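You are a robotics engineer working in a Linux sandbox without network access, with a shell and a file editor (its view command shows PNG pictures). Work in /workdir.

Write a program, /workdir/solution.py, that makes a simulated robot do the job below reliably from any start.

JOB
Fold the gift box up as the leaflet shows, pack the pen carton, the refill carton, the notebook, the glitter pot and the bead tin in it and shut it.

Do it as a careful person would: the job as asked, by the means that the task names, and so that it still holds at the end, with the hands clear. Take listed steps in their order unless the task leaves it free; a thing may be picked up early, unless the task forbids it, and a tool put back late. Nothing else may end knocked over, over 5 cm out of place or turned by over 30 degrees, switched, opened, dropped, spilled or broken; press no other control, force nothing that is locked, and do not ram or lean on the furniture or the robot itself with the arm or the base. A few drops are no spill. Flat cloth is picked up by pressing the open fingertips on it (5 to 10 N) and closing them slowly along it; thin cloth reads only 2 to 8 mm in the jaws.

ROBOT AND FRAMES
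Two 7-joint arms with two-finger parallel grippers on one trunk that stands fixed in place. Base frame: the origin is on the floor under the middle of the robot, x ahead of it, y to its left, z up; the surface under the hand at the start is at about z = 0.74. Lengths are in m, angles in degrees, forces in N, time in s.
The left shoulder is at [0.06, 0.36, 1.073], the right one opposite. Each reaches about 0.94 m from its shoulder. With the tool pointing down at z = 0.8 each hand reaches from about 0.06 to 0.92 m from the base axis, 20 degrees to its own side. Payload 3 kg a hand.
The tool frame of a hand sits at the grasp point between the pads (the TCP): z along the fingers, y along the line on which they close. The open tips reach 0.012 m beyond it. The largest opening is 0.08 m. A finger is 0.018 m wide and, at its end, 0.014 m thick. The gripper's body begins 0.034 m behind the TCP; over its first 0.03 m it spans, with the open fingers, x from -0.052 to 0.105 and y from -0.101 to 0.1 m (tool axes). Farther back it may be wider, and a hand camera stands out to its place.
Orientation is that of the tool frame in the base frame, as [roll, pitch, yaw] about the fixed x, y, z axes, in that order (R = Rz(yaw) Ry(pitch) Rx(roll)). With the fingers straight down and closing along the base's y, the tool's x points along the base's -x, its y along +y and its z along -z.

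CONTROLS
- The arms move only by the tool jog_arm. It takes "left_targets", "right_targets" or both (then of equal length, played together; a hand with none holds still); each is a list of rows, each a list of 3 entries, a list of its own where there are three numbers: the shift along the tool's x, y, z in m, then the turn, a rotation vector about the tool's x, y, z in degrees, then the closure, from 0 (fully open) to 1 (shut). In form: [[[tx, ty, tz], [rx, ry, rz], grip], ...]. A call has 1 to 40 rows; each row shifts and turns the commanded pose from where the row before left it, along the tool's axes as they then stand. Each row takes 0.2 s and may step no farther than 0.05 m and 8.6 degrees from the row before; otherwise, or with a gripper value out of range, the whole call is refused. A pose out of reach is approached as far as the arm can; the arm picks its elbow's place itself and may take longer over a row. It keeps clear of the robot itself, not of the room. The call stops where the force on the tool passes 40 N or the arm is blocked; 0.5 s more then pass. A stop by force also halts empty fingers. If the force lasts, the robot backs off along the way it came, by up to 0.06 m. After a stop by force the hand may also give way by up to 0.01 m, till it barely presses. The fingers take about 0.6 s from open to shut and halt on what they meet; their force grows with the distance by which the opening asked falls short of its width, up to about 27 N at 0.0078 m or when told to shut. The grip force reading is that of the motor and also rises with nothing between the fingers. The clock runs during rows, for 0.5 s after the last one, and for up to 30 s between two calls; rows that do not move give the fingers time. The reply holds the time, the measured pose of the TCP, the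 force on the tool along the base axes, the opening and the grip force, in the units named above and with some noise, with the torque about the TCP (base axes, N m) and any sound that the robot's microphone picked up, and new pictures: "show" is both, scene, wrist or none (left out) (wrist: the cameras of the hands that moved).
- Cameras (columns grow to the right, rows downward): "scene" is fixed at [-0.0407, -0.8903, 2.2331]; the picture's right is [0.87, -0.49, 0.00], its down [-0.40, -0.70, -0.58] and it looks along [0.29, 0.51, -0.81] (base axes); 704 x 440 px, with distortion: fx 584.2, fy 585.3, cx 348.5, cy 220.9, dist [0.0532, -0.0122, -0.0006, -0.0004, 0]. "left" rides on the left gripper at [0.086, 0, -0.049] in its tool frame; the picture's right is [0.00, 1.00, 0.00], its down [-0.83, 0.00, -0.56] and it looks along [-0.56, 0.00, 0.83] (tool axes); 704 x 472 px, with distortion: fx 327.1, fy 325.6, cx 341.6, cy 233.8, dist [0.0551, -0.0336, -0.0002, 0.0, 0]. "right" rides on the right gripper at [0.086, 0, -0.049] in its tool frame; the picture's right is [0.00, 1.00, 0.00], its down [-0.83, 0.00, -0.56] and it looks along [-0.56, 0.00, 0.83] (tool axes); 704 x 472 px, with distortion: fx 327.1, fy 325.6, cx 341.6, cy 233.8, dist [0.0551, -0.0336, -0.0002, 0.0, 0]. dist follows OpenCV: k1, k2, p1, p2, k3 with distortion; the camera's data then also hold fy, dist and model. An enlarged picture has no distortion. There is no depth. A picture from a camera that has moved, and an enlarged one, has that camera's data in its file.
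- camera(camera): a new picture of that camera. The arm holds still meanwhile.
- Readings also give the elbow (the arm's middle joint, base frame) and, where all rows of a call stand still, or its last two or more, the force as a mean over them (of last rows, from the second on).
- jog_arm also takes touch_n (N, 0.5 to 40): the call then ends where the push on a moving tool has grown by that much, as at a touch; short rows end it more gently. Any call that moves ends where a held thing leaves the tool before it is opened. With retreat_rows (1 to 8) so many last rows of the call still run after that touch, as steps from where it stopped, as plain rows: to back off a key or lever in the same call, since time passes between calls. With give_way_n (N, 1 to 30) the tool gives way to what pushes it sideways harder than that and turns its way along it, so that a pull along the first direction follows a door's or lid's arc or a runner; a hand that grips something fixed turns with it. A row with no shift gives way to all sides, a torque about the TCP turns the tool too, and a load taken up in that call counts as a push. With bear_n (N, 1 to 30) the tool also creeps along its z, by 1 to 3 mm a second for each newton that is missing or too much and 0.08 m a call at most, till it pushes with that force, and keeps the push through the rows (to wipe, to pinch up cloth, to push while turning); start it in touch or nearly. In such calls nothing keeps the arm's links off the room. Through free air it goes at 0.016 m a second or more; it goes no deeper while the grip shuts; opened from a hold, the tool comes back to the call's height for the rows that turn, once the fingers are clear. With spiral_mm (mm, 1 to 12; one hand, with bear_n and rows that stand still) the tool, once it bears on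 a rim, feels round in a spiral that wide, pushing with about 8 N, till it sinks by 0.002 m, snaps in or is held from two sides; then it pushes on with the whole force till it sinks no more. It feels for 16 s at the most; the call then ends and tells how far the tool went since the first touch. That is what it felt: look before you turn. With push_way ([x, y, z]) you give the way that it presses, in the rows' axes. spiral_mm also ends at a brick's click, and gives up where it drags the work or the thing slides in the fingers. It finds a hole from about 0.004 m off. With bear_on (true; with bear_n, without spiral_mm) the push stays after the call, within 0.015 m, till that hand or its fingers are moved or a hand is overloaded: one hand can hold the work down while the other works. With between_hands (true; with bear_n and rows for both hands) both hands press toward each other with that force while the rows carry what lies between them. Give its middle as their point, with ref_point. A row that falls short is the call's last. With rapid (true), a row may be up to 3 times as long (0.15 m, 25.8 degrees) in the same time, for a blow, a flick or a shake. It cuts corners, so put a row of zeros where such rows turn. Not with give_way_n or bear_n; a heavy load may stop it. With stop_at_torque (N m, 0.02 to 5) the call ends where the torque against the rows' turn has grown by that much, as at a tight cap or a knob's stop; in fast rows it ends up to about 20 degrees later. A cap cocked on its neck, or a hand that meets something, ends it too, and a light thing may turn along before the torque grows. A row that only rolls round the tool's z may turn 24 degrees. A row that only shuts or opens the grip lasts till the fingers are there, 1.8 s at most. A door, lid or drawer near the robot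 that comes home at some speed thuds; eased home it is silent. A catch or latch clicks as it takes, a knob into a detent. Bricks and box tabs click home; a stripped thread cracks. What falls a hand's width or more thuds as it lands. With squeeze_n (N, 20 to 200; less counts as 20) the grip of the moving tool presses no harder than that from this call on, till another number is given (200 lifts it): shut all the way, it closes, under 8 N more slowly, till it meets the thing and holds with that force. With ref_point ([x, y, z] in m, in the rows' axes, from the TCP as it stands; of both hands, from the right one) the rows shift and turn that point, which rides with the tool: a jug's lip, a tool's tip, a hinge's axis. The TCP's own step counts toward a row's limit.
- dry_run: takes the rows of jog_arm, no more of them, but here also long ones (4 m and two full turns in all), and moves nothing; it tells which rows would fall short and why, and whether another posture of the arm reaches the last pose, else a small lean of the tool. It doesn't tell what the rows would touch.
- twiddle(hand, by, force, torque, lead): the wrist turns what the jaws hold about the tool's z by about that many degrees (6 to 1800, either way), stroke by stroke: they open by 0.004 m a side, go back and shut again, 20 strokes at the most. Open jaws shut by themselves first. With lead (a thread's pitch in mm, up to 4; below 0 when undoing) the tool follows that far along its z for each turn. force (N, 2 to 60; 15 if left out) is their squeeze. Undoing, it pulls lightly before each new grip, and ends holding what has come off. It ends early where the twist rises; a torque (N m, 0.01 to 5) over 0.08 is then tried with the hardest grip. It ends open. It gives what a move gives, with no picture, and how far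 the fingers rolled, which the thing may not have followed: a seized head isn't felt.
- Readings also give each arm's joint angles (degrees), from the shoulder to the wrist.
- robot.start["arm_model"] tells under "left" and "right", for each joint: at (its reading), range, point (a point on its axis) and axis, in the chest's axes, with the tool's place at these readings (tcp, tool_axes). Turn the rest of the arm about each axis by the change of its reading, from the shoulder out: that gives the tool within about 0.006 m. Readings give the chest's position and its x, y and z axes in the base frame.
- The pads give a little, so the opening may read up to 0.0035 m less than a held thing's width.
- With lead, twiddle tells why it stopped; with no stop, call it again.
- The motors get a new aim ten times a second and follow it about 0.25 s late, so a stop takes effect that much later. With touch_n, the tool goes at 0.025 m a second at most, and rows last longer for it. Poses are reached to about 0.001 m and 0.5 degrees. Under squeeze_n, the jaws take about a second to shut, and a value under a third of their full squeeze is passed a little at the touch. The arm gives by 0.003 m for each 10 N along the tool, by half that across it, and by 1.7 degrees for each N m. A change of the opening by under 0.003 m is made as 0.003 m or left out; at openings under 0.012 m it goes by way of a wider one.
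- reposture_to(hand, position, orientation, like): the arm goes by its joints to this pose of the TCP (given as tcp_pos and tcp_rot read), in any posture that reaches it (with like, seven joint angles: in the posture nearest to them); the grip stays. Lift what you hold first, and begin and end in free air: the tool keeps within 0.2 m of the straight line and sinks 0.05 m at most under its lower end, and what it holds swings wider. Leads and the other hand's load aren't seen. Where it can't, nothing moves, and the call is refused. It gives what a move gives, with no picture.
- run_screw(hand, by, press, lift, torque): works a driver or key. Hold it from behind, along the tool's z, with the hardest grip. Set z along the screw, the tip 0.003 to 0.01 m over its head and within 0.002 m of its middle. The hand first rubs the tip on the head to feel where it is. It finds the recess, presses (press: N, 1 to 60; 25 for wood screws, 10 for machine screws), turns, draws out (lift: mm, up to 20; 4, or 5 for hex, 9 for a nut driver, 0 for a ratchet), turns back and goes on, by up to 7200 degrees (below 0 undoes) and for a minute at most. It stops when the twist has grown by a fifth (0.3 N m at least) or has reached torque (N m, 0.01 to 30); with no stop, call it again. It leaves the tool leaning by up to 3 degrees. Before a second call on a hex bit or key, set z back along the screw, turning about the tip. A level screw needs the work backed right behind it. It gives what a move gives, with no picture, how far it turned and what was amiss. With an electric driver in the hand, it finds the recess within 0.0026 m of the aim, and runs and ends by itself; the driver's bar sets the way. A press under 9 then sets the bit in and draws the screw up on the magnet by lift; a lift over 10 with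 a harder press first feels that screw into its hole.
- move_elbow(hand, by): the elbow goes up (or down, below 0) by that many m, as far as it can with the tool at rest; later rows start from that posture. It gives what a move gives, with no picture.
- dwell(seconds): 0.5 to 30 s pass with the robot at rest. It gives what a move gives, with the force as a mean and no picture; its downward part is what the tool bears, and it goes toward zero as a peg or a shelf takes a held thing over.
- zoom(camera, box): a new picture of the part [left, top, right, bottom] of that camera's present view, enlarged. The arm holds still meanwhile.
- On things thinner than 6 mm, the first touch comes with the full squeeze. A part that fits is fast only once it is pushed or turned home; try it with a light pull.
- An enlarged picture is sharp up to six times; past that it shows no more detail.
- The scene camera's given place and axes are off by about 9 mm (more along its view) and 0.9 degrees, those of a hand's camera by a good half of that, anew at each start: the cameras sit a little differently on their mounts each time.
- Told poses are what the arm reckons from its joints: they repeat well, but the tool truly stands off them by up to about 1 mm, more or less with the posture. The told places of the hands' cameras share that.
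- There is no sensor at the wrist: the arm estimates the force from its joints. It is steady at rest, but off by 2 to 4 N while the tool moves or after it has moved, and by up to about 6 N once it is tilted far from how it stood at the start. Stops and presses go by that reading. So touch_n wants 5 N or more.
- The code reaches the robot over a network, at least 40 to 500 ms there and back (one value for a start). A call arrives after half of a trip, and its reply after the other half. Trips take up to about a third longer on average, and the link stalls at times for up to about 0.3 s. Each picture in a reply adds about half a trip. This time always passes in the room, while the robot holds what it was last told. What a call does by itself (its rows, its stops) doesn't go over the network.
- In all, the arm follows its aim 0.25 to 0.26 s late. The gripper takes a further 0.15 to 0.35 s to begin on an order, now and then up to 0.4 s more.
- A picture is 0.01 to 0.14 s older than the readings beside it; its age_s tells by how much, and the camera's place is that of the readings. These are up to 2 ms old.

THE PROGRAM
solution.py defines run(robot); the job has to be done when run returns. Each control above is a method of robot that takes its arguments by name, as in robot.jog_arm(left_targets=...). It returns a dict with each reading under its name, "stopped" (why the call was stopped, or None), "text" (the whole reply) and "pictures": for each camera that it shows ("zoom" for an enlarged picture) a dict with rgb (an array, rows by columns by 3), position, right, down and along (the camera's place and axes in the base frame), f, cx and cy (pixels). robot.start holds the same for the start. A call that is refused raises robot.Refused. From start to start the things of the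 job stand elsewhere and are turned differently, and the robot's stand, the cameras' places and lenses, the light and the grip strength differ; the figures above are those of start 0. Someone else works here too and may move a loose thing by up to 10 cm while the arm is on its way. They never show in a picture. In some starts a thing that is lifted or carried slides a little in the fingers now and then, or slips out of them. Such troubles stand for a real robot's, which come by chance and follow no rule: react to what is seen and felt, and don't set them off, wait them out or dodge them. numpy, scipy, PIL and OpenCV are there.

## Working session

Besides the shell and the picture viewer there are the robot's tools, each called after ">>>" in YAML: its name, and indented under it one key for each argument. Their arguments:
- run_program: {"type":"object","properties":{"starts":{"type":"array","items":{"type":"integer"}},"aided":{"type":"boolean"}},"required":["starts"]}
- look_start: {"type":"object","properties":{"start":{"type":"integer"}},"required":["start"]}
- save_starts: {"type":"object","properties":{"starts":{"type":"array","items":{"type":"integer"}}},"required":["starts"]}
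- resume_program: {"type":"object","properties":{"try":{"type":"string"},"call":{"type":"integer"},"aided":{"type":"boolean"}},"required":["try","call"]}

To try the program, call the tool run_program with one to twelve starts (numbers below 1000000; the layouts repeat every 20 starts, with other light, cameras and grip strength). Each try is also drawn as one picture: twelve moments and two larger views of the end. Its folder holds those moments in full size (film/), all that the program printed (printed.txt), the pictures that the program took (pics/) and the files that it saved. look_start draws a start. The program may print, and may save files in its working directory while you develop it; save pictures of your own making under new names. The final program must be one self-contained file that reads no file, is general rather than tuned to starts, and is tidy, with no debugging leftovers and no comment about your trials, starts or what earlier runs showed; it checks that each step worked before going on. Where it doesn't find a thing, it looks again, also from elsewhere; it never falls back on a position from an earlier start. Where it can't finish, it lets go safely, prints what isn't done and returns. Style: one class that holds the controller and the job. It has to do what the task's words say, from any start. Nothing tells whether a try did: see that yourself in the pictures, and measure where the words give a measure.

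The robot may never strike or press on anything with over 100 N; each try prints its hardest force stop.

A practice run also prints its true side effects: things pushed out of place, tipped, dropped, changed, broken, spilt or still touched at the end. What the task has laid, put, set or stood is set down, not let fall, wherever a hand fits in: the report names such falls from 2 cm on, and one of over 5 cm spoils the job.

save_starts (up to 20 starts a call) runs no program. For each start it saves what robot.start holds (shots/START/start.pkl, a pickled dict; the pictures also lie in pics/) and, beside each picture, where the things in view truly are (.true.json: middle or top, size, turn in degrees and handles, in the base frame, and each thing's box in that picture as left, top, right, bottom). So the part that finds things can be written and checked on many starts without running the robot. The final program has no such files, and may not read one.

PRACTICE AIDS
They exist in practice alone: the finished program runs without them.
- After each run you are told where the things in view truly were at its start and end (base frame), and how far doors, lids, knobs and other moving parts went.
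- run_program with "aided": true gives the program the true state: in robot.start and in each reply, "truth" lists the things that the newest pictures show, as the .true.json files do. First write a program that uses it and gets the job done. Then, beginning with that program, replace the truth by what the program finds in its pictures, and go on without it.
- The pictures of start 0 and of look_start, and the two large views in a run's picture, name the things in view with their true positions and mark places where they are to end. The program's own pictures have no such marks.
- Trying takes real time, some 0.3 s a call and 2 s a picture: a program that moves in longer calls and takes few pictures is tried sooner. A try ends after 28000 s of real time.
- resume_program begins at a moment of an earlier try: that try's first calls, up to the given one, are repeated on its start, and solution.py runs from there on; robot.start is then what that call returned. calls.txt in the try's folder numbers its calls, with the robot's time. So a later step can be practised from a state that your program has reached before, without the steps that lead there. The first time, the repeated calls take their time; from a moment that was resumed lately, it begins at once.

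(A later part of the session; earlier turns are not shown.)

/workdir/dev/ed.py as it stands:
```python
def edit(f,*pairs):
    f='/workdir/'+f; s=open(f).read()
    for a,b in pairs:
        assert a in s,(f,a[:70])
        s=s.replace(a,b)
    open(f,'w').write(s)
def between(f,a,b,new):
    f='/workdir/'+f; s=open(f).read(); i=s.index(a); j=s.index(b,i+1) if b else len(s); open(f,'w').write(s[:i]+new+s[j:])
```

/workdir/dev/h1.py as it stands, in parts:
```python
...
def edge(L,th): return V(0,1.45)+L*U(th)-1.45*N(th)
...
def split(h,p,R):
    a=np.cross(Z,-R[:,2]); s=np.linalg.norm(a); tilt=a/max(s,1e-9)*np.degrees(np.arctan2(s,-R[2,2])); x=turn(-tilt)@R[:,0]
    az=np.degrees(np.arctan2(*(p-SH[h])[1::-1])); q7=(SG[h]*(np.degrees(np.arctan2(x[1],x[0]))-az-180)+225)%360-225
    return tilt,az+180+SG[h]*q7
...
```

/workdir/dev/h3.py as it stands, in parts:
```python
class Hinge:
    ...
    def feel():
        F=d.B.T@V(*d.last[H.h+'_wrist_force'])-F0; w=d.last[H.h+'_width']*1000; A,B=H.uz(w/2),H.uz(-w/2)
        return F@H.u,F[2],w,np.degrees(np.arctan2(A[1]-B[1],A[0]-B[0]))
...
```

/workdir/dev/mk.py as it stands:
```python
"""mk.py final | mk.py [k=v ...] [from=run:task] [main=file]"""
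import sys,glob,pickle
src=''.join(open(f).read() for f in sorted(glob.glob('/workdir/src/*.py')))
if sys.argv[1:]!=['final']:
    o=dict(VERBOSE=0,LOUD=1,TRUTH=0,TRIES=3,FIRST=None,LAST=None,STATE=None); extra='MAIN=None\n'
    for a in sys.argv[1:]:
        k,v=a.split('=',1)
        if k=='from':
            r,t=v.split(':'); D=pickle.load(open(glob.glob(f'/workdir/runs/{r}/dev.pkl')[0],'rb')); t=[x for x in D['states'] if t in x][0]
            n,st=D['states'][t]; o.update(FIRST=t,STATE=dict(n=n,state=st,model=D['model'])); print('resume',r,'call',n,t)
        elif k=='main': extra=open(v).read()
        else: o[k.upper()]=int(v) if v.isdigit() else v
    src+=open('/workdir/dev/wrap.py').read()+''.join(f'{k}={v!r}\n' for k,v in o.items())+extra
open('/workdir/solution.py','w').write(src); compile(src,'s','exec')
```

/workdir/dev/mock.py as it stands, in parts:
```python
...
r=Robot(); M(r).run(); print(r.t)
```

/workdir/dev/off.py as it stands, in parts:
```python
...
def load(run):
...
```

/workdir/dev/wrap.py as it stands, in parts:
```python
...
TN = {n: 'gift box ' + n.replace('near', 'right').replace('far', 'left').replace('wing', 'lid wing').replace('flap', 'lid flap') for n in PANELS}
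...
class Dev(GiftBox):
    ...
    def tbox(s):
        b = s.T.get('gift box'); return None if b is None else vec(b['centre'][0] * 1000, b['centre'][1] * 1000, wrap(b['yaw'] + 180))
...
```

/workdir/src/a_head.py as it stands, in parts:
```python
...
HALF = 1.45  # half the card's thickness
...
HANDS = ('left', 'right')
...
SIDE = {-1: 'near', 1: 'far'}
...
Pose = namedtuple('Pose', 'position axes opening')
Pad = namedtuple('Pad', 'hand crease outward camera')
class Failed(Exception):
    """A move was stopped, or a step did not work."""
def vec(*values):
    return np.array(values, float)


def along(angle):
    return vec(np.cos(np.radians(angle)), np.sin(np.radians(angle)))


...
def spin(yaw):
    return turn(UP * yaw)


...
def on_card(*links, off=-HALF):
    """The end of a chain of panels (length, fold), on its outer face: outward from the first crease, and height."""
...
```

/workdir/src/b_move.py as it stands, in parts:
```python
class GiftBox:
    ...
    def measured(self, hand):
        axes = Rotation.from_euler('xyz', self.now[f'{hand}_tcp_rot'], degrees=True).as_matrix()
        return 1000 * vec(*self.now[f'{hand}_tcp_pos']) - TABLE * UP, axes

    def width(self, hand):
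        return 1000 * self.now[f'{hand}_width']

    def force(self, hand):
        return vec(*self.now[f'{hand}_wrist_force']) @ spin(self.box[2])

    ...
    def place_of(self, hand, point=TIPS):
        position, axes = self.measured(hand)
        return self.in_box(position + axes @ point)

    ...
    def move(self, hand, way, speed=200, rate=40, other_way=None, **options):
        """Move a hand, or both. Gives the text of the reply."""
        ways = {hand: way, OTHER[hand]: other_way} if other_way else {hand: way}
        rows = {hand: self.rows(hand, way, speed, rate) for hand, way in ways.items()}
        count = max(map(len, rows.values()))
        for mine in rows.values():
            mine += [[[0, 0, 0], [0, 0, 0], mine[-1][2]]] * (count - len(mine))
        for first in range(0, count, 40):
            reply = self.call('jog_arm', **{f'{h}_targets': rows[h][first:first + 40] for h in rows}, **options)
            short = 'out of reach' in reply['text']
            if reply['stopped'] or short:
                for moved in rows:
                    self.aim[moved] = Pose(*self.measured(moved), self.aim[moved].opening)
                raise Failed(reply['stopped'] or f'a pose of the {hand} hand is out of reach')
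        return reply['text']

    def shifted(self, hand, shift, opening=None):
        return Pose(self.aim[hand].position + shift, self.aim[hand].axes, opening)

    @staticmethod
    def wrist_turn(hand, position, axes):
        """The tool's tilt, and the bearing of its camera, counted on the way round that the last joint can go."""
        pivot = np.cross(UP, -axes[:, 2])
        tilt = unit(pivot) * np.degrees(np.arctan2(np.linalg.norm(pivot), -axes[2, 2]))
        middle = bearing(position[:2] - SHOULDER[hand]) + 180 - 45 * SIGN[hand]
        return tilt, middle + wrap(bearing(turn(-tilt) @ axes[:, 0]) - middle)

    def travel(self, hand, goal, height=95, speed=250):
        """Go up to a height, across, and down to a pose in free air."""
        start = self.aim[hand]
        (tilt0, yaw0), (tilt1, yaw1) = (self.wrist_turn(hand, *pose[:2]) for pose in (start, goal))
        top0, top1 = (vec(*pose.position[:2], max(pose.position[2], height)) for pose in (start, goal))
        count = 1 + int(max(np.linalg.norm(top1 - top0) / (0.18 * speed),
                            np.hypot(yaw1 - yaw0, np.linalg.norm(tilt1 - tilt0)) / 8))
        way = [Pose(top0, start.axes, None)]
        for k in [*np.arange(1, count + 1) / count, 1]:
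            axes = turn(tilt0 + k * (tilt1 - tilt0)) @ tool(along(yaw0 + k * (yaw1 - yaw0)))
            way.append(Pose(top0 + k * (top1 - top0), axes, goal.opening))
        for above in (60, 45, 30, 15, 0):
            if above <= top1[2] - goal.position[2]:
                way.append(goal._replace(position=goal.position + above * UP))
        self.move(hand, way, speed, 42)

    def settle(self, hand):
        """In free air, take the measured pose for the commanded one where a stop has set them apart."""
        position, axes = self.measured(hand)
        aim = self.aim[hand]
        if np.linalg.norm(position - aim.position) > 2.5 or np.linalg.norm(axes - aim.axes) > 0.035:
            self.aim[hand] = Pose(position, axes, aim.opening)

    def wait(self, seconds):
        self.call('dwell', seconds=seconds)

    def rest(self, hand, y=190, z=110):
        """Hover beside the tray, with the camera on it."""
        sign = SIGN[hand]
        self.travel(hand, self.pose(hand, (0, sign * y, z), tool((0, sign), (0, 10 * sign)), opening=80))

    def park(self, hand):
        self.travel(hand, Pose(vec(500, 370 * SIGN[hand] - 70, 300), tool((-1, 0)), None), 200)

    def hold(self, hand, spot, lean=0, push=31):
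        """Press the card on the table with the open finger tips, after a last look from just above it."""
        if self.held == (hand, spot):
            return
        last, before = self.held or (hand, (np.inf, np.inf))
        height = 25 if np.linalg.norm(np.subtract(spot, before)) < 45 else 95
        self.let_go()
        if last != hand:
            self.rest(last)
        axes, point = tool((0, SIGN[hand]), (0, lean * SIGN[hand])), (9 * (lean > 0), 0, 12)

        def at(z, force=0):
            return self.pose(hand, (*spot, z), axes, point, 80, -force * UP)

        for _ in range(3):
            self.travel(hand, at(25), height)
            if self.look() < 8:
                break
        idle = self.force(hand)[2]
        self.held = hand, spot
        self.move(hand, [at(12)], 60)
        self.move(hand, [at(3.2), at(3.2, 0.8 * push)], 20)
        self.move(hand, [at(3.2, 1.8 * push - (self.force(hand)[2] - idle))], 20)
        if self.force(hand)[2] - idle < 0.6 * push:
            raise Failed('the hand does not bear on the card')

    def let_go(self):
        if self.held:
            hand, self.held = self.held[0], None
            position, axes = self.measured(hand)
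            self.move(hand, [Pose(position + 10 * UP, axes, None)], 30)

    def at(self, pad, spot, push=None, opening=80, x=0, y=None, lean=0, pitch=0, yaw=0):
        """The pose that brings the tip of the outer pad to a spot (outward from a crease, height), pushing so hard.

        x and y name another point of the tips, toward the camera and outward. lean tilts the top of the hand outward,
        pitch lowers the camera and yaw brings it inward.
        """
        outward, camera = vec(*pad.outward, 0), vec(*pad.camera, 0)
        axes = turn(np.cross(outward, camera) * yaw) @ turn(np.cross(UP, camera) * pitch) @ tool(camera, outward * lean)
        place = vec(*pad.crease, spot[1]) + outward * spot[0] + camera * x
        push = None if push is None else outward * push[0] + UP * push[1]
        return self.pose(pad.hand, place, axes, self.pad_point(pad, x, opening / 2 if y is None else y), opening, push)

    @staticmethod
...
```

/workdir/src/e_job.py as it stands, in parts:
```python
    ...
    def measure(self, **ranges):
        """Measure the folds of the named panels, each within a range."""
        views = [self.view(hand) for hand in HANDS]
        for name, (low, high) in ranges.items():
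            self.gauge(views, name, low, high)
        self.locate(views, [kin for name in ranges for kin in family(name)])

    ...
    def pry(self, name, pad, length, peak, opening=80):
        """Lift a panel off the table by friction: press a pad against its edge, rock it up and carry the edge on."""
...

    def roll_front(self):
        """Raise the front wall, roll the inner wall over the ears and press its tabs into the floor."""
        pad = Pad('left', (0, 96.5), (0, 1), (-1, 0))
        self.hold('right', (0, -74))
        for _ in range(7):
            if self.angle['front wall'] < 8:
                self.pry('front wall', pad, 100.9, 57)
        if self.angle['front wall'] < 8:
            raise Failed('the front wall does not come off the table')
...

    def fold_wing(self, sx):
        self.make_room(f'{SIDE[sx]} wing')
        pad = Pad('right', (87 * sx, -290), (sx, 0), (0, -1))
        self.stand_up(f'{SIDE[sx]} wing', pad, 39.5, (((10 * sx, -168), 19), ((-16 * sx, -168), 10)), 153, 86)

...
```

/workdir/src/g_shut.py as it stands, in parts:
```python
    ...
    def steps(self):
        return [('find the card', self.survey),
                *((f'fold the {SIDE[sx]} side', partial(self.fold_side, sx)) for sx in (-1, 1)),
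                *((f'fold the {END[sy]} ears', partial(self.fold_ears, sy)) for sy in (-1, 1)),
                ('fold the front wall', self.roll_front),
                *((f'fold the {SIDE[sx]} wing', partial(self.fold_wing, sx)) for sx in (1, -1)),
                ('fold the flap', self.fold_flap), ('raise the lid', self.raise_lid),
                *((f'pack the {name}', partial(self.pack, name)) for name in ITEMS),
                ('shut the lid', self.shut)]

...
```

```bash
cd /workdir; pkill -f load.txt; cat > tmp/e1.py <<'E'
exec(open('/workdir/dev/ed.py').read())
edit('src/b_move.py',('''    def shifted(self, hand, shift, opening=None):''','''    def feel(self, hand, way, speed, **options):
        """Move a hand where a stop is to be expected. Gives the text of the reply."""
        try:
            self.move(hand, way, speed, **options)
        except Failed as stop:
            if 'refused' in str(stop):
                raise
        return self.now['text']

    def shifted(self, hand, shift, opening=None):'''),
('''        """Move a hand, or both. Gives the text of the reply."""''','''        """Move a hand, or both, through the poses of a way."""'''),
('''is out of reach')
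        return reply['text']
''','''is out of reach')
'''))
between('src/e_job.py','    def roll_front(self):','    def fold_wing(','''    @staticmethod
    def on_inner(wall, curl, length=45.3, off=-HALF):
        """A spot on the inner wall, where the front wall is folded so far and the two creases above it by curl."""
        return on_card((48.2, wall), (6.5, 0.55 * curl), (length, 0.45 * curl), off=off)

    def raise_front(self, pad):
        """Crease the front wall, so that it stays half way up."""
        for _ in range(7):
            if self.angle['front wall'] < 8:
                self.pry('front wall', pad, 100.9, 57)
        inner, start = self.on_inner, self.angle['front wall']
        if start < 8:
            raise Failed('the front wall does not come off the table')
        back = partial(self.at, pad, opening=14, y=-21)
        self.travel('left', back(inner(start, 0) + (9, -12)), 60)
        way = [back(inner(wall, (wall - start) / 5) + (3, -12)) for wall in np.arange(start, 56, 6)]
        way += [back(inner(wall, 14, length), (-2, 0)) for wall, length in ((62, 32), (70, 31), (78, 30), (85, 30))]
        self.move('left', way, 80)
        self.wait(4)
        self.move('left', [back(inner(wall, 4, 32)) for wall in (75, 65, 55, 47)] + [back((85, 80))], 80)
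        self.angle.update({'wall top': 1.4, 'inner wall': 1.4})
        self.measure(**{'front wall': (30, 60)})

    def roll_front(self, pad):
        """Roll the inner wall over the ears by its edge, and bring both walls between the fingers."""
        inner, start = self.on_inner, self.angle['front wall']
        curl, tip = self.angle['wall top'] + self.angle['inner wall'], partial(self.at, pad, opening=48, y=-31)
        if curl < 20:
            self.travel('left', tip(inner(start, 2.6, 53, 0), lean=28), 90, 150)
            self.move('left', [tip(inner(start, 2.6, off=0), lean=28),
                               tip(inner(start + 2, 8, off=0), -9 * along(55), lean=28)], 20)
            way = [tip(inner(wall, curl, off=0), -push * along(way), lean=lean) for wall, curl, lean, push, way in (
                (start + 4, 13, 28, 9, 56), (60, 20, 27, 8, 57), (65, 30, 23, 7, 64), (70, 40, 19, 6, 70))]
            way += [tip(inner(wall, curl), -5 * along(way), lean=lean) for wall, curl, lean, way in (
                (75, 50, 14, 76), (80, 60, 9, 81), (84, 70, 4, 85), (86, 80, 0, 88))]
        else:
            self.travel('left', tip(inner(start, curl, 40, -10)), 115)
            way = [tip(inner(wall, curl, 40), (0, -3)) for wall in np.linspace(start, 86, 8)]
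        self.move('left', way, 40)
        corner = partial(self.at, pad, push=(0, -6), opening=48, y=-24)
        way = [corner(spot) for spot in ((-38, 55), (-37, 49), (-36, 44), (-36, 44)) if curl < 20 or spot[1] < 50]
        way += [corner((out, z), y=-half, opening=38) for out, z, half in (
            (-36, 44, 24), (-35.5, 44, 22), (-35, 44, 20), (-34.5, 43, 19), (-34, 40, 19), (-33.5, 32, 19))]
        self.feel('left', way, 40)

    def latch(self, pad):
        """Squeeze the walls together; the hand leans to lift the tabs over the floor. Then press them into the slots."""
        def jaws(opening, z, lean=0, out=HALF):
            return self.at(pad, (out, z), opening=opening, y=max(opening, 9.4) / 2, lean=lean)

        heard = self.feel('left', [jaws(32, 25, out=5), jaws(27, 18, out=4), jaws(27, 18, out=3)], 40)
        for opening, lean in ((23, 5), (19, 10), (15, 8), (0, 0)):
            heard += self.feel('left', [jaws(opening, 18, lean)] * 3, 20)
        for z in (8, 0, -6):
            if 'click' not in heard:
                heard += self.feel('left', [jaws(0, z)], 15)
        self.feel('left', [jaws(0, self.place_of('left')[2])], 40)
        self.feel('left', [jaws(30, 16, out=12)] * 3, 100)
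        self.move('left', [jaws(30, 70, out=12)], 100)

    def fold_front(self):
        pad = Pad('left', (0, 96.5), (0, 1), (-1, 0))
        self.hold('right', (0, -74))
        if self.angle['front wall'] < 35:
            self.raise_front(pad)
        self.roll_front(pad)
        self.latch(pad)
        self.angle.update({'front wall': 89.5, 'wall top': 81, 'inner wall': 98})
        self.angle.update({f'{side} {part}': 89.5 for side in SIDE.values() for part in ('side', 'front ear')})
        self.rest('left')
        self.let_go()
        self.rest('right', 330)
        self.measure(**{'front wall': (40, 96)})
        if self.angle['front wall'] < 80:
            self.angle.update({'front wall': 51, 'wall top': 53, 'inner wall': 45})
            self.measure(**{'inner wall': (20, 75)})
            raise Failed('the tabs of the inner wall do not hold')

''')
edit('src/g_shut.py',("self.roll_front)","self.fold_front)"))
E
python3 tmp/e1.py
cat > tmp/ml.py <<'E'
def MAIN(d):
    d.box = vec(*BOX); d.angle.update(ANG); d.held = ('right', (0, -74))
    for h in HANDS: d.aim[h] = Pose(*d.measured(h), 14 if h == 'left' else 80)
    pad = Pad('left', (0, 96.5), (0, 1), (-1, 0)); F0 = d.force('left'); mv = d.move
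    def logged(hand, way, *a, **k):
        if hand == 'left' and not k.get('quiet') and d.on: k['show'] = 'wrist'
        try: mv(hand, way, *a, **k)
        finally:
            if 'show' in k:
                g = lambda n: d.T[TN[n]]['now']; p = d.place_of('left'); t = d.tbox()
                print('|', vec(g('front wall'), g('wall top'), g('inner wall')), vec(p[1] - 96.5, p[2]), (d.force('left') - F0)[1:], 'w%.1f' % d.width('left'), d.now['left_finger_force'], 'box%.1f' % ((t - d.box) @ spin(t[2]))[1], [l[:90] for l in d.now['text'].split('\n') if 'heard' in l or 'stopped' in l or 'reach' in l])
    d.move = logged; d.on = True
    d.roll_front(pad); d.latch(pad)
E
python3 - <<'E'
import pickle,numpy as np
D=pickle.load(open('/workdir/runs/087_start48/dev.pkl','rb')); r=[r for r in D['log'] if r['n']==171][0]
open('/workdir/tmp/st48.py','w').write(f"BOX={[float(x) for x in r['box']]}\nANG={ {k:float(v) for k,v in r['angle'].items()} }\n")
E
cat tmp/st48.py tmp/ml.py > tmp/main.py; python3 dev/mk.py truth=1 from=087_start48:front\ wall main=tmp/main.py; python3 dev/mock.py
```

```text
resume 087_start48 call 146 fold the front wall
find the card 19 36 | fold the near side 51 49 | fold the far side 95 66 | fold the back ears 113 37 | fold the front ears 134 41 | fold the front wall 176 68 | fold the far wing 207 48 | fold the near wing 239 47 | fold the flap 264 42 | raise the lid 285 48 | pack the pen carton 305 31 | pack the refill carton 323 28 | pack the notebook 336 22 | pack the glitter pot 349 22 | pack the bead tin 362 23 | shut the lid 384 46 | The box is folded, packed and shut.
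656.0000000000008
```

>>> resume_program:
  try: "087_start48"
  call: 171
  aided: true

```text
start 48: the program ran to its end; ended at 326 s after 15 calls; force stops 2, the hardest at 45 N; side effects: gift box is still touched; gift box front is still touched; gift box inner is still touched; picture: runs/088_start48/film.png
truly, at the start (base frame, m): gift box middle [0.529, -0.111, 0.741], turned 164.0 degrees; pen carton middle [0.477, 0.421, 0.768], turned -24.0 degrees; gift box inside top [0.529, -0.113, 0.743], turned 164.0 degrees; refill carton middle [0.446, 0.372, 0.766], turned -22.0 degrees; notebook middle [0.376, 0.3, 0.766], turned -18.0 degrees; glitter pot middle [0.471, 0.288, 0.767], turned -22.0 degrees; bead tin middle [0.443, 0.219, 0.767], turned -22.0 degrees; gift box right side middle [0.418, -0.078, 0.741], turned to 0.0 degrees (shut 90.0, open 0.0); order board middle [0.437, 0.324, 0.749], turned -22.0 degrees; gift box right front ear middle [0.453, 0.039, 0.741], turned to -0.0 degrees (shut 90.0, open 0.0); gift box front wall middle [0.563, 0.005, 0.741], turned to -0.0 degrees (shut 90.0, open 0.0); gift box wall top middle [0.571, 0.031, 0.741], turned to -0.0 degrees (shut 90.0, open 0.0); gift box inner wall middle [0.579, 0.057, 0.741], turned to 0.0 degrees (shut 90.0, open 0.0); gift box right back ear middle [0.385, -0.194, 0.741], turned to 0.0 degrees (shut 90.0, open 0.0); gift box back wall middle [0.495, -0.227, 0.741], turned to -0.0 degrees (shut 90.0, open 0.0); gift box left side middle [0.64, -0.144, 0.741], turned to 0.0 degrees (shut 90.0, open 0.0)
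truly, at the end (base frame, m): gift box middle [0.488, -0.081, 0.752], turned 172.0 degrees; pen carton middle [0.477, 0.421, 0.768], turned -24.0 degrees; gift box inside top [0.487, -0.083, 0.754], turned 172.0 degrees; gift box wall top middle [0.502, 0.013, 0.814], turned to 55.9 degrees (shut 90.0, open 0.0); gift box inner wall middle [0.498, -0.011, 0.807], turned to 57.4 degrees (shut 90.0, open 0.0); gift box front wall middle [0.502, 0.015, 0.788], turned to 80.5 degrees (shut 90.0, open 0.0); gift box back wall middle [0.47, -0.2, 0.741], turned to 6.6 degrees (shut 90.0, open 0.0); gift box left back ear middle [0.539, -0.188, 0.767], turned to 84.9 degrees (shut 90.0, open 0.0); gift box right back ear middle [0.408, -0.168, 0.767], turned to 86.4 degrees (shut 90.0, open 0.0); gift box right front ear middle [0.438, 0.018, 0.789], turned to 88.4 degrees (shut 90.0, open 0.0); gift box left side middle [0.58, -0.098, 0.776], turned to 85.9 degrees (shut 90.0, open 0.0); gift box right side middle [0.395, -0.07, 0.776], turned to 85.7 degrees (shut 90.0, open 0.0); gift box lid middle [0.453, -0.314, 0.741], turned to -0.0 degrees (shut 90.0, open 0.0); gift box left lid wing middle [0.557, -0.333, 0.742], turned to 0.0 degrees (shut 90.0, open 0.0); gift box lid flap middle [0.437, -0.424, 0.742], turned to 0.0 degrees (shut 90.0, open 0.0); gift box leaflet middle [0.829, -0.057, 0.873], turned -102.0 degrees
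truly, parts that move: gift box right side turns from 90 (shut) to 0 (open) degrees: 0 at the start, 0 to 144.6 on the way, 85.7 at the end; gift box right front ear turns from 90 (shut) to 0 (open) degrees: -0 at the start, -23.4 to 152.9 on the way, 88.4 at the end; gift box front wall turns from 90 (shut) to 0 (open) degrees: -0 at the start, -0 to 90 on the way, 80.5 at the end; gift box wall top turns from 90 (shut) to 0 (open) degrees: -0 at the start, -0 to 97.6 on the way, 55.9 at the end; gift box inner wall turns from 90 (shut) to 0 (open) degrees: 0 at the start, 0 to 107.7 on the way, 57.4 at the end; gift box right back ear turns from 90 (shut) to 0 (open) degrees: 0 at the start, -23.4 to 152.3 on the way, 86.4 at the end; gift box back wall turns from 90 (shut) to 0 (open) degrees: -0 at the start, -0 to 6.6 on the way, 6.6 at the end; gift box left side turns from 90 (shut) to 0 (open) degrees: 0 at the start, 0 to 145.9 on the way, 85.9 at the end
| [46.5  1.4  1.4] [99.6 67.1] [2.6 0.7] w47.9 0.2 box-0.1 []
| [49.8  2.3  2.2] [88.7 65.1] [7.3 6.2] w47.7 0.3 box-0.1 []
| [84.  62.8 15.7] [-13.5  67.2] [2.5 5. ] w47.9 0.3 box-0.1 []
| [88.  97.6 28.5] [-14.3  31.1] [-1.   6.6] w38.4 0.2 box-0.1 []
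| [88.6 97.4 54. ] [-10.7  20. ] [2.5 4.7] w25.9 4.2 box-0.1 []
| [88.6 97.2 57.5] [-9.6 20.3] [0.5 1.6] w22.7 3.3 box-0.1 ['stopped in row 3 (left hand): the held thing left the tool; the commanded pose is now the ']
| [88.7 94.3 65.7] [-8.1 19.9] [0.8 2.6] w18.6 40.8 box-0.1 ['stopped in row 3 (left hand): the held thing left the tool; the commanded pose is now the ']
| [88.7 93.3 67. ] [-6.5 20.3] [-0.4  2.3] w18.8 21.2 box1.8 []
| [89.1 91.3 69.5] [-5.3 21.4] [0.1 7.1] w18.3 42.2 box3.0 []
| [90.  87.5 73.7] [-5.5 21.3] [ 4.9 31. ] w18.1 41.5 box3.0 []
| [89.1 79.  88.2] [-5.9 22.5] [3.2 1.9] w15.0 32.2 box0.2 ['stopped in row 3 (left hand): the force on the tool passed its limit at 44 N (the readings']
| [ 89.8  69.8 107.7] [-6.1 22.5] [3.5 4.7] w9.9 24.4 box-1.8 ['stopped in row 7 (left hand): the force on the tool passed its limit at 45 N (the readings']
| [ 90.   72.5 107.7] [-3.5 22.2] [1.1 2.3] w9.0 40.6 box-0.1 []
| [87.6 72.5 79.7] [-3.3 15.2] [0.5 1.9] w30.2 1.0 box8.9 []
| [80.5 55.9 57.4] [-2.5 68.8] [ 2.4 -1.4] w30.2 0.6 box10.1 []
end 88 MB 161 326 rt 99
```

```bash
cd /workdir; grep -n -o '.\{60\}squeeze_n.\{30\}' runs/06[1-4]_start8/solution.py runs/05[0-9]_start8/solution.py src/* | head -5; cat > tmp/ml.py <<'E'
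def MAIN(d):
    d.box = vec(*BOX); d.angle.update(ANG); d.held = ('right', (0, -74))
    for h in HANDS: d.aim[h] = Pose(*d.measured(h), 14 if h == 'left' else 80)
    pad = Pad('left', (0, 96.5), (0, 1), (-1, 0)); F0 = d.force('left'); mv = d.move
    def logged(hand, way, *a, **k):
        if hand == 'left' and d.on: k['show'] = 'wrist'
        try: mv(hand, way, *a, **k)
        finally:
            if 'show' in k:
                g = lambda n: d.T[TN[n]]['now']; p = d.place_of('left'); t = d.tbox()
                print('|', vec(g('front wall'), g('wall top'), g('inner wall')), vec(p[1] - 96.5, p[2]), (d.force('left') - F0)[1:], 'w%.1f' % d.width('left'), d.now['left_finger_force'], 'R%.0f' % d.force('right')[2], 'box%.1f' % ((t - d.box) @ spin(t[2]))[1], d.T['gift box']['tilt'], [l[:75] for l in d.now['text'].split('\n') if 'heard' in l or 'stopped' in l or 'reach' in l])
    d.move = logged; d.on = False
    d.roll_front(pad); d.on = True
    def jaws(opening, z, lean=0, out=HALF):
        return d.at(pad, (out, z), opening=opening, y=max(opening, 9.4) / 2, lean=lean)
    EXP(d, jaws)
E
cat > tmp/ex.py <<'E'
def EXP(d, J):
    d.feel('left', [J(33, 25, out=5), J(28, 19, out=4), J(28, 19, out=3)], 40)
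    for w, z, o in ((28, 22, 3), (28, 25, 3), (28, 28, 3), (24, 29, 3), (20, 29, 2.5), (16, 29, 2), (12, 28, HALF)):
        d.feel('left', [J(w, z, out=o)] * 2, 20)
    d.feel('left', [J(0, 26)] * 5, 20, squeeze_n=20)
    for z in (18, 12, 6, 0): d.feel('left', [J(0, z)], 15)
E
cat tmp/st48.py tmp/ml.py tmp/ex.py > tmp/main.py; python3 dev/mk.py truth=1 from=087_start48:front\ wall main=tmp/main.py
```

```text
resume 087_start48 call 146 fold the front wall
```

>>> resume_program:
  try: "087_start48"
  call: 171
  aided: true

```text
start 48: the program ran to its end; ended at 327 s after 17 calls; force stops 0; side effects: gift box front is still touched; gift box inner is still touched; picture: runs/089_start48/film.png
truly, at the start (base frame, m): gift box middle [0.529, -0.111, 0.741], turned 164.0 degrees; pen carton middle [0.477, 0.421, 0.768], turned -24.0 degrees; gift box inside top [0.529, -0.113, 0.743], turned 164.0 degrees; refill carton middle [0.446, 0.372, 0.766], turned -22.0 degrees; notebook middle [0.376, 0.3, 0.766], turned -18.0 degrees; glitter pot middle [0.471, 0.288, 0.767], turned -22.0 degrees; bead tin middle [0.443, 0.219, 0.767], turned -22.0 degrees; gift box right side middle [0.418, -0.078, 0.741], turned to 0.0 degrees (shut 90.0, open 0.0); order board middle [0.437, 0.324, 0.749], turned -22.0 degrees; gift box right front ear middle [0.453, 0.039, 0.741], turned to -0.0 degrees (shut 90.0, open 0.0); gift box front wall middle [0.563, 0.005, 0.741], turned to -0.0 degrees (shut 90.0, open 0.0); gift box wall top middle [0.571, 0.031, 0.741], turned to -0.0 degrees (shut 90.0, open 0.0); gift box inner wall middle [0.579, 0.057, 0.741], turned to 0.0 degrees (shut 90.0, open 0.0); gift box right back ear middle [0.385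, -0.194, 0.741], turned to 0.0 degrees (shut 90.0, open 0.0); gift box back wall middle [0.495, -0.227, 0.741], turned to -0.0 degrees (shut 90.0, open 0.0); gift box left side middle [0.64, -0.144, 0.741], turned to 0.0 degrees (shut 90.0, open 0.0)
truly, at the end (base frame, m): gift box middle [0.487, -0.087, 0.741], turned 171.0 degrees; pen carton middle [0.477, 0.421, 0.768], turned -24.0 degrees; gift box inside top [0.487, -0.089, 0.743], turned 171.0 degrees; gift box inner wall middle [0.5, -0.006, 0.767], turned to 73.2 degrees (shut 90.0, open 0.0); gift box front wall middle [0.502, 0.008, 0.766], turned to 89.7 degrees (shut 90.0, open 0.0); gift box wall top middle [0.501, 0.005, 0.79], turned to 88.1 degrees (shut 90.0, open 0.0); gift box back wall middle [0.469, -0.207, 0.741], turned to 0.0 degrees (shut 90.0, open 0.0); gift box right front ear middle [0.439, 0.014, 0.766], turned to 89.6 degrees (shut 90.0, open 0.0); gift box right back ear middle [0.409, -0.171, 0.766], turned to 88.4 degrees (shut 90.0, open 0.0); gift box left back ear middle [0.538, -0.19, 0.766], turned to 88.9 degrees (shut 90.0, open 0.0); gift box right side middle [0.397, -0.074, 0.766], turned to 89.1 degrees (shut 90.0, open 0.0); gift box left side middle [0.578, -0.101, 0.766], turned to 89.1 degrees (shut 90.0, open 0.0); gift box lid middle [0.452, -0.321, 0.741], turned to -0.0 degrees (shut 90.0, open 0.0); gift box left lid wing middle [0.556, -0.34, 0.742], turned to 0.0 degrees (shut 90.0, open 0.0); gift box lid flap middle [0.435, -0.431, 0.742], turned to 0.0 degrees (shut 90.0, open 0.0); gift box leaflet middle [0.829, -0.057, 0.873], turned -102.0 degrees
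truly, parts that move: gift box right side turns from 90 (shut) to 0 (open) degrees: 0 at the start, 0 to 90.1 on the way, 89.1 at the end; gift box right front ear turns from 90 (shut) to 0 (open) degrees: -0 at the start, -0 to 95.3 on the way, 89.6 at the end; gift box front wall turns from 90 (shut) to 0 (open) degrees: -0 at the start, -0 to 89.7 on the way, 89.7 at the end; gift box wall top turns from 90 (shut) to 0 (open) degrees: -0 at the start, -0 to 97.3 on the way, 88.1 at the end; gift box inner wall turns from 90 (shut) to 0 (open) degrees: 0 at the start, 0 to 73.2 on the way, 73.2 at the end; gift box right back ear turns from 90 (shut) to 0 (open) degrees: 0 at the start, 0 to 88.6 on the way, 88.4 at the end; gift box back wall turns from 90 (shut) to 0 (open) degrees: -0 at the start, -0 to 1.8 on the way, 0 at the end; gift box left side turns from 90 (shut) to 0 (open) degrees: 0 at the start, 0 to 90.7 on the way, 89.1 at the end
| [88.7 97.3 52.2] [-11.   20.7] [1.8 0.9] w27.0 2.8 R0 box0.9 0 ['stopped in row 3 (left hand): the held thing left the tool; the commanded p']
| [88.7 97.  52. ] [-11.3  21.6] [0.8 0.4] w27.2 3.3 R1 box0.9 0 []
| [88.6 96.9 51.8] [-11.6  24.5] [ 0.4 -0.2] w27.0 2.7 R2 box0.9 1 []
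| [88.4 96.7 51.2] [-11.9  27.3] [ 0.3 -0.3] w27.0 3.3 R3 box0.9 2 []
| [88.7 96.9 53.3] [-9.4 28.5] [0.9 0.7] w23.9 4.1 R0 box1.0 1 ['stopped in row 2 (left hand): the held thing left the tool; the commanded p']
| [88.7 97.2 59.6] [-7.4 28.5] [0.7 1.2] w20.2 4.9 R-0 box1.8 1 ['stopped in row 2 (left hand): the held thing left the tool; the commanded p']
| [88.7 96.6 62.4] [-6.4 28.6] [0.4 1.4] w18.8 15.3 R-0 box1.8 1 []
| [88.7 92.8 67.7] [-4.6 28.5] [0.3 2.5] w17.6 24.9 R-0 box3.0 1 []
| [88.7 92.4 68.3] [-3.7 26.6] [0.6 3.3] w17.6 21.3 R-1 box4.0 1 []
| [89.  91.3 69.5] [-3.7 24.4] [ 4.1 15.6] w17.8 21.9 R-0 box4.0 0 []
| [89.5 89.9 71. ] [-4.  24.3] [ 6.9 29.4] w17.6 21.5 R-1 box4.0 0 []
| [89.7 88.9 72.1] [-4.5 20.9] [ 6.7 33.4] w18.9 21.3 R-0 box4.0 0 []
| [89.7 88.2 73.1] [-5.5 16.3] [ 5.7 35.1] w20.3 22.2 R-1 box4.0 0 []
end 87 MB 163 327 rt 94
```

```bash
cd /workdir; python3 - <<'E'
exec(open('/workdir/dev/ed.py').read())
between('src/e_job.py',"        corner = partial(self.at, pad, push=(0, -6), opening=48, y=-24)","    def latch(","""        corner = partial(self.at, pad, push=(0, -6), opening=48, y=-24)
        self.move('left', [corner(spot) for spot in ((-38, 55), (-37, 49), (-36, 44)) if curl < 20 or spot[1] < 50], 40)

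""")
E
cat > tmp/ex.py <<'E'
def EXP(d, J):
    pad = Pad('left', (0, 96.5), (0, 1), (-1, 0)); I = partial(d.at, pad, opening=48, y=-24)
    d.feel('left', [I((-35, 40), (1, -6)), I((-33.5, 32), (3, -5))], 40)
    for u, z, f in ((-27, 24, (4, -3)), (-22, 23, (6, 0)), (-18, 25, (8, 1)), (-14, 27, (9, 2)), (-10, 28, (10, 2)), (-7.5, 28, (12, 0)), (-7.5, 18, (12, -8)), (-7.5, 9, (12, -8)), (-7.5, 6, (12, -15)), (-7.5, 6, (12, -25))):
        d.feel('left', [I((u, z), f)], 20)
    d.feel('left', [I((-12, 10)), I((-20, 14)), I((-20, 70))], 40)
E
cat tmp/st48.py tmp/ml.py tmp/ex.py > tmp/main.py; python3 dev/mk.py truth=1 from=087_start48:front\ wall main=tmp/main.py
```

```text
resume 087_start48 call 146 fold the front wall
```

>>> resume_program:
  try: "087_start48"
  call: 171
  aided: true

```text
start 48: the program ran to its end; ended at 323 s after 16 calls; force stops 0; side effects: gift box is still touched; gift box right side is still touched; gift box left side is still touched; picture: runs/090_start48/film.png
truly, at the start (base frame, m): gift box middle [0.529, -0.111, 0.741], turned 164.0 degrees; pen carton middle [0.477, 0.421, 0.768], turned -24.0 degrees; gift box inside top [0.529, -0.113, 0.743], turned 164.0 degrees; refill carton middle [0.446, 0.372, 0.766], turned -22.0 degrees; notebook middle [0.376, 0.3, 0.766], turned -18.0 degrees; glitter pot middle [0.471, 0.288, 0.767], turned -22.0 degrees; bead tin middle [0.443, 0.219, 0.767], turned -22.0 degrees; gift box right side middle [0.418, -0.078, 0.741], turned to 0.0 degrees (shut 90.0, open 0.0); order board middle [0.437, 0.324, 0.749], turned -22.0 degrees; gift box right front ear middle [0.453, 0.039, 0.741], turned to -0.0 degrees (shut 90.0, open 0.0); gift box front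 wall middle [0.563, 0.005, 0.741], turned to -0.0 degrees (shut 90.0, open 0.0); gift box wall top middle [0.571, 0.031, 0.741], turned to -0.0 degrees (shut 90.0, open 0.0); gift box inner wall middle [0.579, 0.057, 0.741], turned to 0.0 degrees (shut 90.0, open 0.0); gift box right back ear middle [0.385, -0.194, 0.741], turned to 0.0 degrees (shut 90.0, open 0.0); gift box back wall middle [0.495, -0.227, 0.741], turned to -0.0 degrees (shut 90.0, open 0.0); gift box left side middle [0.64, -0.144, 0.741], turned to 0.0 degrees (shut 90.0, open 0.0)
truly, at the end (base frame, m): gift box middle [0.486, -0.09, 0.741], turned 171.0 degrees; pen carton middle [0.477, 0.421, 0.768], turned -24.0 degrees; gift box inside top [0.486, -0.091, 0.743], turned 171.0 degrees; gift box wall top middle [0.5, 0.003, 0.79], turned to 81.9 degrees (shut 90.0, open 0.0); gift box back wall middle [0.468, -0.209, 0.742], turned to 0.5 degrees (shut 90.0, open 0.0); gift box inner wall middle [0.5, -0.001, 0.767], turned to 97.2 degrees (shut 90.0, open 0.0); gift box front wall middle [0.501, 0.006, 0.766], turned to 89.5 degrees (shut 90.0, open 0.0); gift box left back ear middle [0.536, -0.192, 0.766], turned to 89.0 degrees (shut 90.0, open 0.0); gift box right back ear middle [0.408, -0.173, 0.765], turned to 88.6 degrees (shut 90.0, open 0.0); gift box right front ear middle [0.439, 0.012, 0.766], turned to 89.6 degrees (shut 90.0, open 0.0); gift box left side middle [0.577, -0.103, 0.766], turned to 89.5 degrees (shut 90.0, open 0.0); gift box right side middle [0.396, -0.076, 0.766], turned to 89.7 degrees (shut 90.0, open 0.0); gift box lid middle [0.451, -0.323, 0.742], turned to -0.5 degrees (shut 90.0, open 0.0); gift box left lid wing middle [0.555, -0.342, 0.742],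 turned to 0.0 degrees (shut 90.0, open 0.0); gift box lid flap middle [0.435, -0.433, 0.742], turned to 0.0 degrees (shut 90.0, open 0.0); gift box leaflet middle [0.829, -0.057, 0.873], turned -102.0 degrees
truly, parts that move: gift box right side turns from 90 (shut) to 0 (open) degrees: 0 at the start, 0 to 89.8 on the way, 89.7 at the end; gift box right front ear turns from 90 (shut) to 0 (open) degrees: -0 at the start, -0 to 95.6 on the way, 89.6 at the end; gift box front wall turns from 90 (shut) to 0 (open) degrees: -0 at the start, -0 to 90 on the way, 89.5 at the end; gift box wall top turns from 90 (shut) to 0 (open) degrees: -0 at the start, -0 to 85.9 on the way, 81.9 at the end; gift box inner wall turns from 90 (shut) to 0 (open) degrees: 0 at the start, 0 to 111.2 on the way, 97.2 at the end; gift box right back ear turns from 90 (shut) to 0 (open) degrees: 0 at the start, 0 to 88.6 on the way, 88.6 at the end; gift box back wall turns from 90 (shut) to 0 (open) degrees: -0 at the start, -0 to 0.5 on the way, 0.5 at the end; gift box left side turns from 90 (shut) to 0 (open) degrees: 0 at the start, 0 to 89.5 on the way, 89.5 at the end
| [83.2 72.1 57.2] [-9.5 32.3] [-3.4  5.9] w48.4 2.3 R32 box-0.1 0 []
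| [85.8 65.  79.3] [-3.8 23.9] [-4.7  3.4] w48.4 2.1 R31 box-0.1 0 []
| [87.  66.  86.2] [ 1.6 22.9] [-4.9  1.2] w48.6 2.3 R32 box-0.1 0 []
| [87.7 66.  91.6] [ 6.3 25.5] [-5.1 -1. ] w48.6 3.2 R31 box-0.1 0 []
| [88.5 66.2 97.6] [10.4 27.3] [-6.2 -1.7] w48.7 3.0 R31 box0.9 0 []
| [ 89.7  67.6 108.4] [15.5 27.2] [-5.5 -3.3] w48.6 3.0 R31 box0.9 0 []
| [ 90.   68.7 111.2] [17.3 27.1] [-8.9 -2.9] w49.1 4.9 R32 box0.9 0 []
| [ 89.7  76.1 104.2] [17.7 17.2] [-9.6  7. ] w49.1 5.2 R31 box0.9 0 []
| [ 89.7  78.2 102.2] [17.5  8.8] [-9.8  7.6] w49.1 5.1 R31 box0.9 0 []
| [89.6 80.8 99.7] [17.4  6. ] [-8.2 15.2] w48.7 4.1 R31 box0.9 0 ['heard: click, click']
| [89.6 82.9 97.6] [17.7  5.8] [-8.7 24.4] w49.0 5.0 R32 box0.9 0 []
| [89.5 81.9 97.2] [ 4.5 70.3] [ 1.8 -0.6] w47.9 0.2 R31 box0.9 0 []
end 87 MB 162 323 rt 83
```

```bash
cd /workdir; python3 - <<'E'
exec(open('/workdir/dev/ed.py').read())
between('src/e_job.py',"        self.move('left', way, 40)\n        corner","    def fold_front(","""        self.move('left', way, 40)

    def latch(self, pad):
        \"\"\"Swing the inner wall against the ears with one pad, and press its tabs into the floor with the palm.

        A pinch would lock the two walls together and keep the tabs from riding up over the floor.
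        \"\"\"
        inner = partial(self.at, pad, opening=48, y=-24)
        curled = self.angle['inner wall'] > 20
        way = [inner(spot, (0, -6)) for spot in ((-38, 55), (-37, 49), (-36, 44))[2 * curled:]]
        self.move('left', way + [inner((out, z), push) for out, z, *push in (
            (-35, 40, 1, -6), (-33.5, 32, 3, -5), (-27, 24, 4, -3), (-22, 23, 6, 0), (-18, 25, 8, 1), (-14, 26, 9, 1),
            (-10, 26, 10, 1))], 30)
        for push in (12, 17, 8):
            way = [inner((-7.5, z), (push, -down)) for z, down in ((26, 0), (9, 8), (6, 15), (6, 26), (6, 26))]
            self.move('left', way, 20)
            if 'click' in self.now['text']:
                break
        self.move('left', [inner((-12, 10)), inner((-20, 14)), inner((-20, 70))], 60)

""")
edit('src/e_job.py',("by its edge, and bring both walls between the fingers.","by its edge."))
E
cat src/d_find.py; python3 - <<'E'
import pickle,glob,json,numpy as np
D=pickle.load(open('/workdir/runs/087_start54/dev.pkl','rb'))
P=[(f,json.load(open(f))) for f in sorted(glob.glob('/workdir/runs/087_start54/pics/*left.json'))]
for r in D['ilog']:
    if r['n'] in (332,352,354,408): print(r['n'],r['name'],[f for f,k in P if np.abs(np.subtract(k['position'],r['view'][0])).max()<2e-5][:1])
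E
```

```text
    # ---------------------------------------------------------------- finding the other things

    def edge_map(self, views, middle, reach, height):
        """The edges that the views agree on in a level plane, at 2 mm a pixel. Those of pink things count less."""
        total, count = 0, 0
        for view in views:
            rgb, pink, seen = self.plan_view(view, middle, reach, height, 2)
            seen = cv2.erode(np.uint8(seen), np.ones((7, 7))) > 0
            weight = 1 - 0.4 * cv2.dilate(np.float32(pink > 0.75), np.ones((7, 7)))
            total = total + self.edge_ways(cv2.GaussianBlur(rgb, (0, 0), 0.8), seen) * weight[..., None]
            count = count + seen
        return total / np.maximum(count, 1)[..., None]

    @staticmethod
    def edge_pattern(points, normals):
        def pattern(yaw):
            twice = 2 * np.radians(bearing(normals.T) + yaw)
            return points, np.stack([np.cos(twice), np.sin(twice)], 1) / len(points)
        return pattern

    def find_room(self, views):
        """The table's near edge, the line that the leaflet stands on, and the board."""
        middle, reach = vec(600, 0), 560
        xs = middle[0] + np.arange(-reach, reach + 1, 2)
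        ground = self.edge_map(views, middle, reach, 0)
        profile = np.percentile(cv2.blur(ground[..., 0], (1, 41)), 65, axis=0) * (xs < self.box[0] - 60)
        self.table_edge = xs[profile > 0.6 * profile.max()].max() - 2
        pattern = self.edge_pattern(*dots(oblong(*BOARD[:2]), 4)[:2])
        board_score, self.board = self.match(self.edge_map(views, middle, reach, BOARD[2]), pattern, middle, 2,
                                             np.arange(0, 180, 2))
        grid = np.stack([*np.meshgrid(xs, xs - middle[0] + middle[1]), np.zeros((len(xs),) * 2)], -1)
        beyond = self.in_box(grid)[..., 0]
        ground *= ((beyond > 100) & (beyond < 480) & (outside(grid, self.board, BOARD) > 20))[..., None]
        line = np.outer(np.arange(-0.5, 0.5, 0.01) * LEAFLET[0], (0, 1, 0))
        pattern = self.edge_pattern(line, np.tile(vec(1, 0, 0), (len(line), 1)))
        leaflet_score, self.leaflet = self.match(ground, pattern, middle, 2, np.arange(-40, 41))
        return profile.max(), board_score, leaflet_score

    def find_item(self, name, view, middle, reach, floor, yaws=np.arange(0, 180, 3)):
        """Score (2 at best) and place of an item that lies at the height floor within reach of middle."""
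        (length, width, height), hues, _ = ITEMS[name]
        corners = [along(a) * length / 2 for a in range(0, 360, 10)] if length == width else oblong(length, width)
        points, normals, _ = dots(corners, 2)

        def search(middle, reach, scale, yaws):
            eye = self.eye(view)[0] - vec(*middle[:2], floor)
            parallax = vec(*eye[:2], 0) * height / eye[2]

            def pattern(yaw):
                ways = self.edge_pattern(points, normals)(yaw)[1]
                foot = parallax @ spin(yaw)
                outer = points + 2.5 * normals + np.outer(normals @ foot > 0, foot)
                weights = np.zeros((3, len(points), 3))
                weights[0, :, :2], weights[1, :, 2], weights[2, :, 2] = ways, 1 / len(points), -1 / len(points)
                weights[2] *= hues is not None
                return np.vstack([points, points - 1.5 * normals, outer]), weights.reshape(-1, 3)

            rgb, _, seen = self.plan_view(view, middle, reach + length / 2, floor + height, scale)
            hue, tint, _ = cv2.split(cv2.cvtColor(rgb, cv2.COLOR_RGB2HSV))
            tint = np.clip((tint - 0.15) / 0.12, 0, 1) * (np.ptp(rgb, axis=2) > 14)
            colour = 0.5 - tint if hues is None else tint * (hue > hues[0]) * (hue < hues[1])
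            ways = self.edge_ways(cv2.GaussianBlur(rgb, (0, 0), 0.8 / scale), seen)
            return self.match(np.dstack([ways, colour * seen]), pattern, middle, scale, yaws)

        place = search(middle, reach, 1.25, [0] if length == width else yaws)[1]
        return search(place, 12, 0.75, [0] if length == width else place[2] + np.arange(-3, 3.1, 0.5))
332 pen carton ['/workdir/runs/087_start54/pics/376_left.json']
332 refill carton ['/workdir/runs/087_start54/pics/376_left.json']
332 notebook ['/workdir/runs/087_start54/pics/376_left.json']
332 glitter pot ['/workdir/runs/087_start54/pics/376_left.json']
332 bead tin ['/workdir/runs/087_start54/pics/376_left.json']
352 refill carton ['/workdir/runs/087_start54/pics/397_left.json']
354 refill carton ['/workdir/runs/087_start54/pics/399_left.json']
408 refill carton ['/workdir/runs/087_start54/pics/456_left.json']
```

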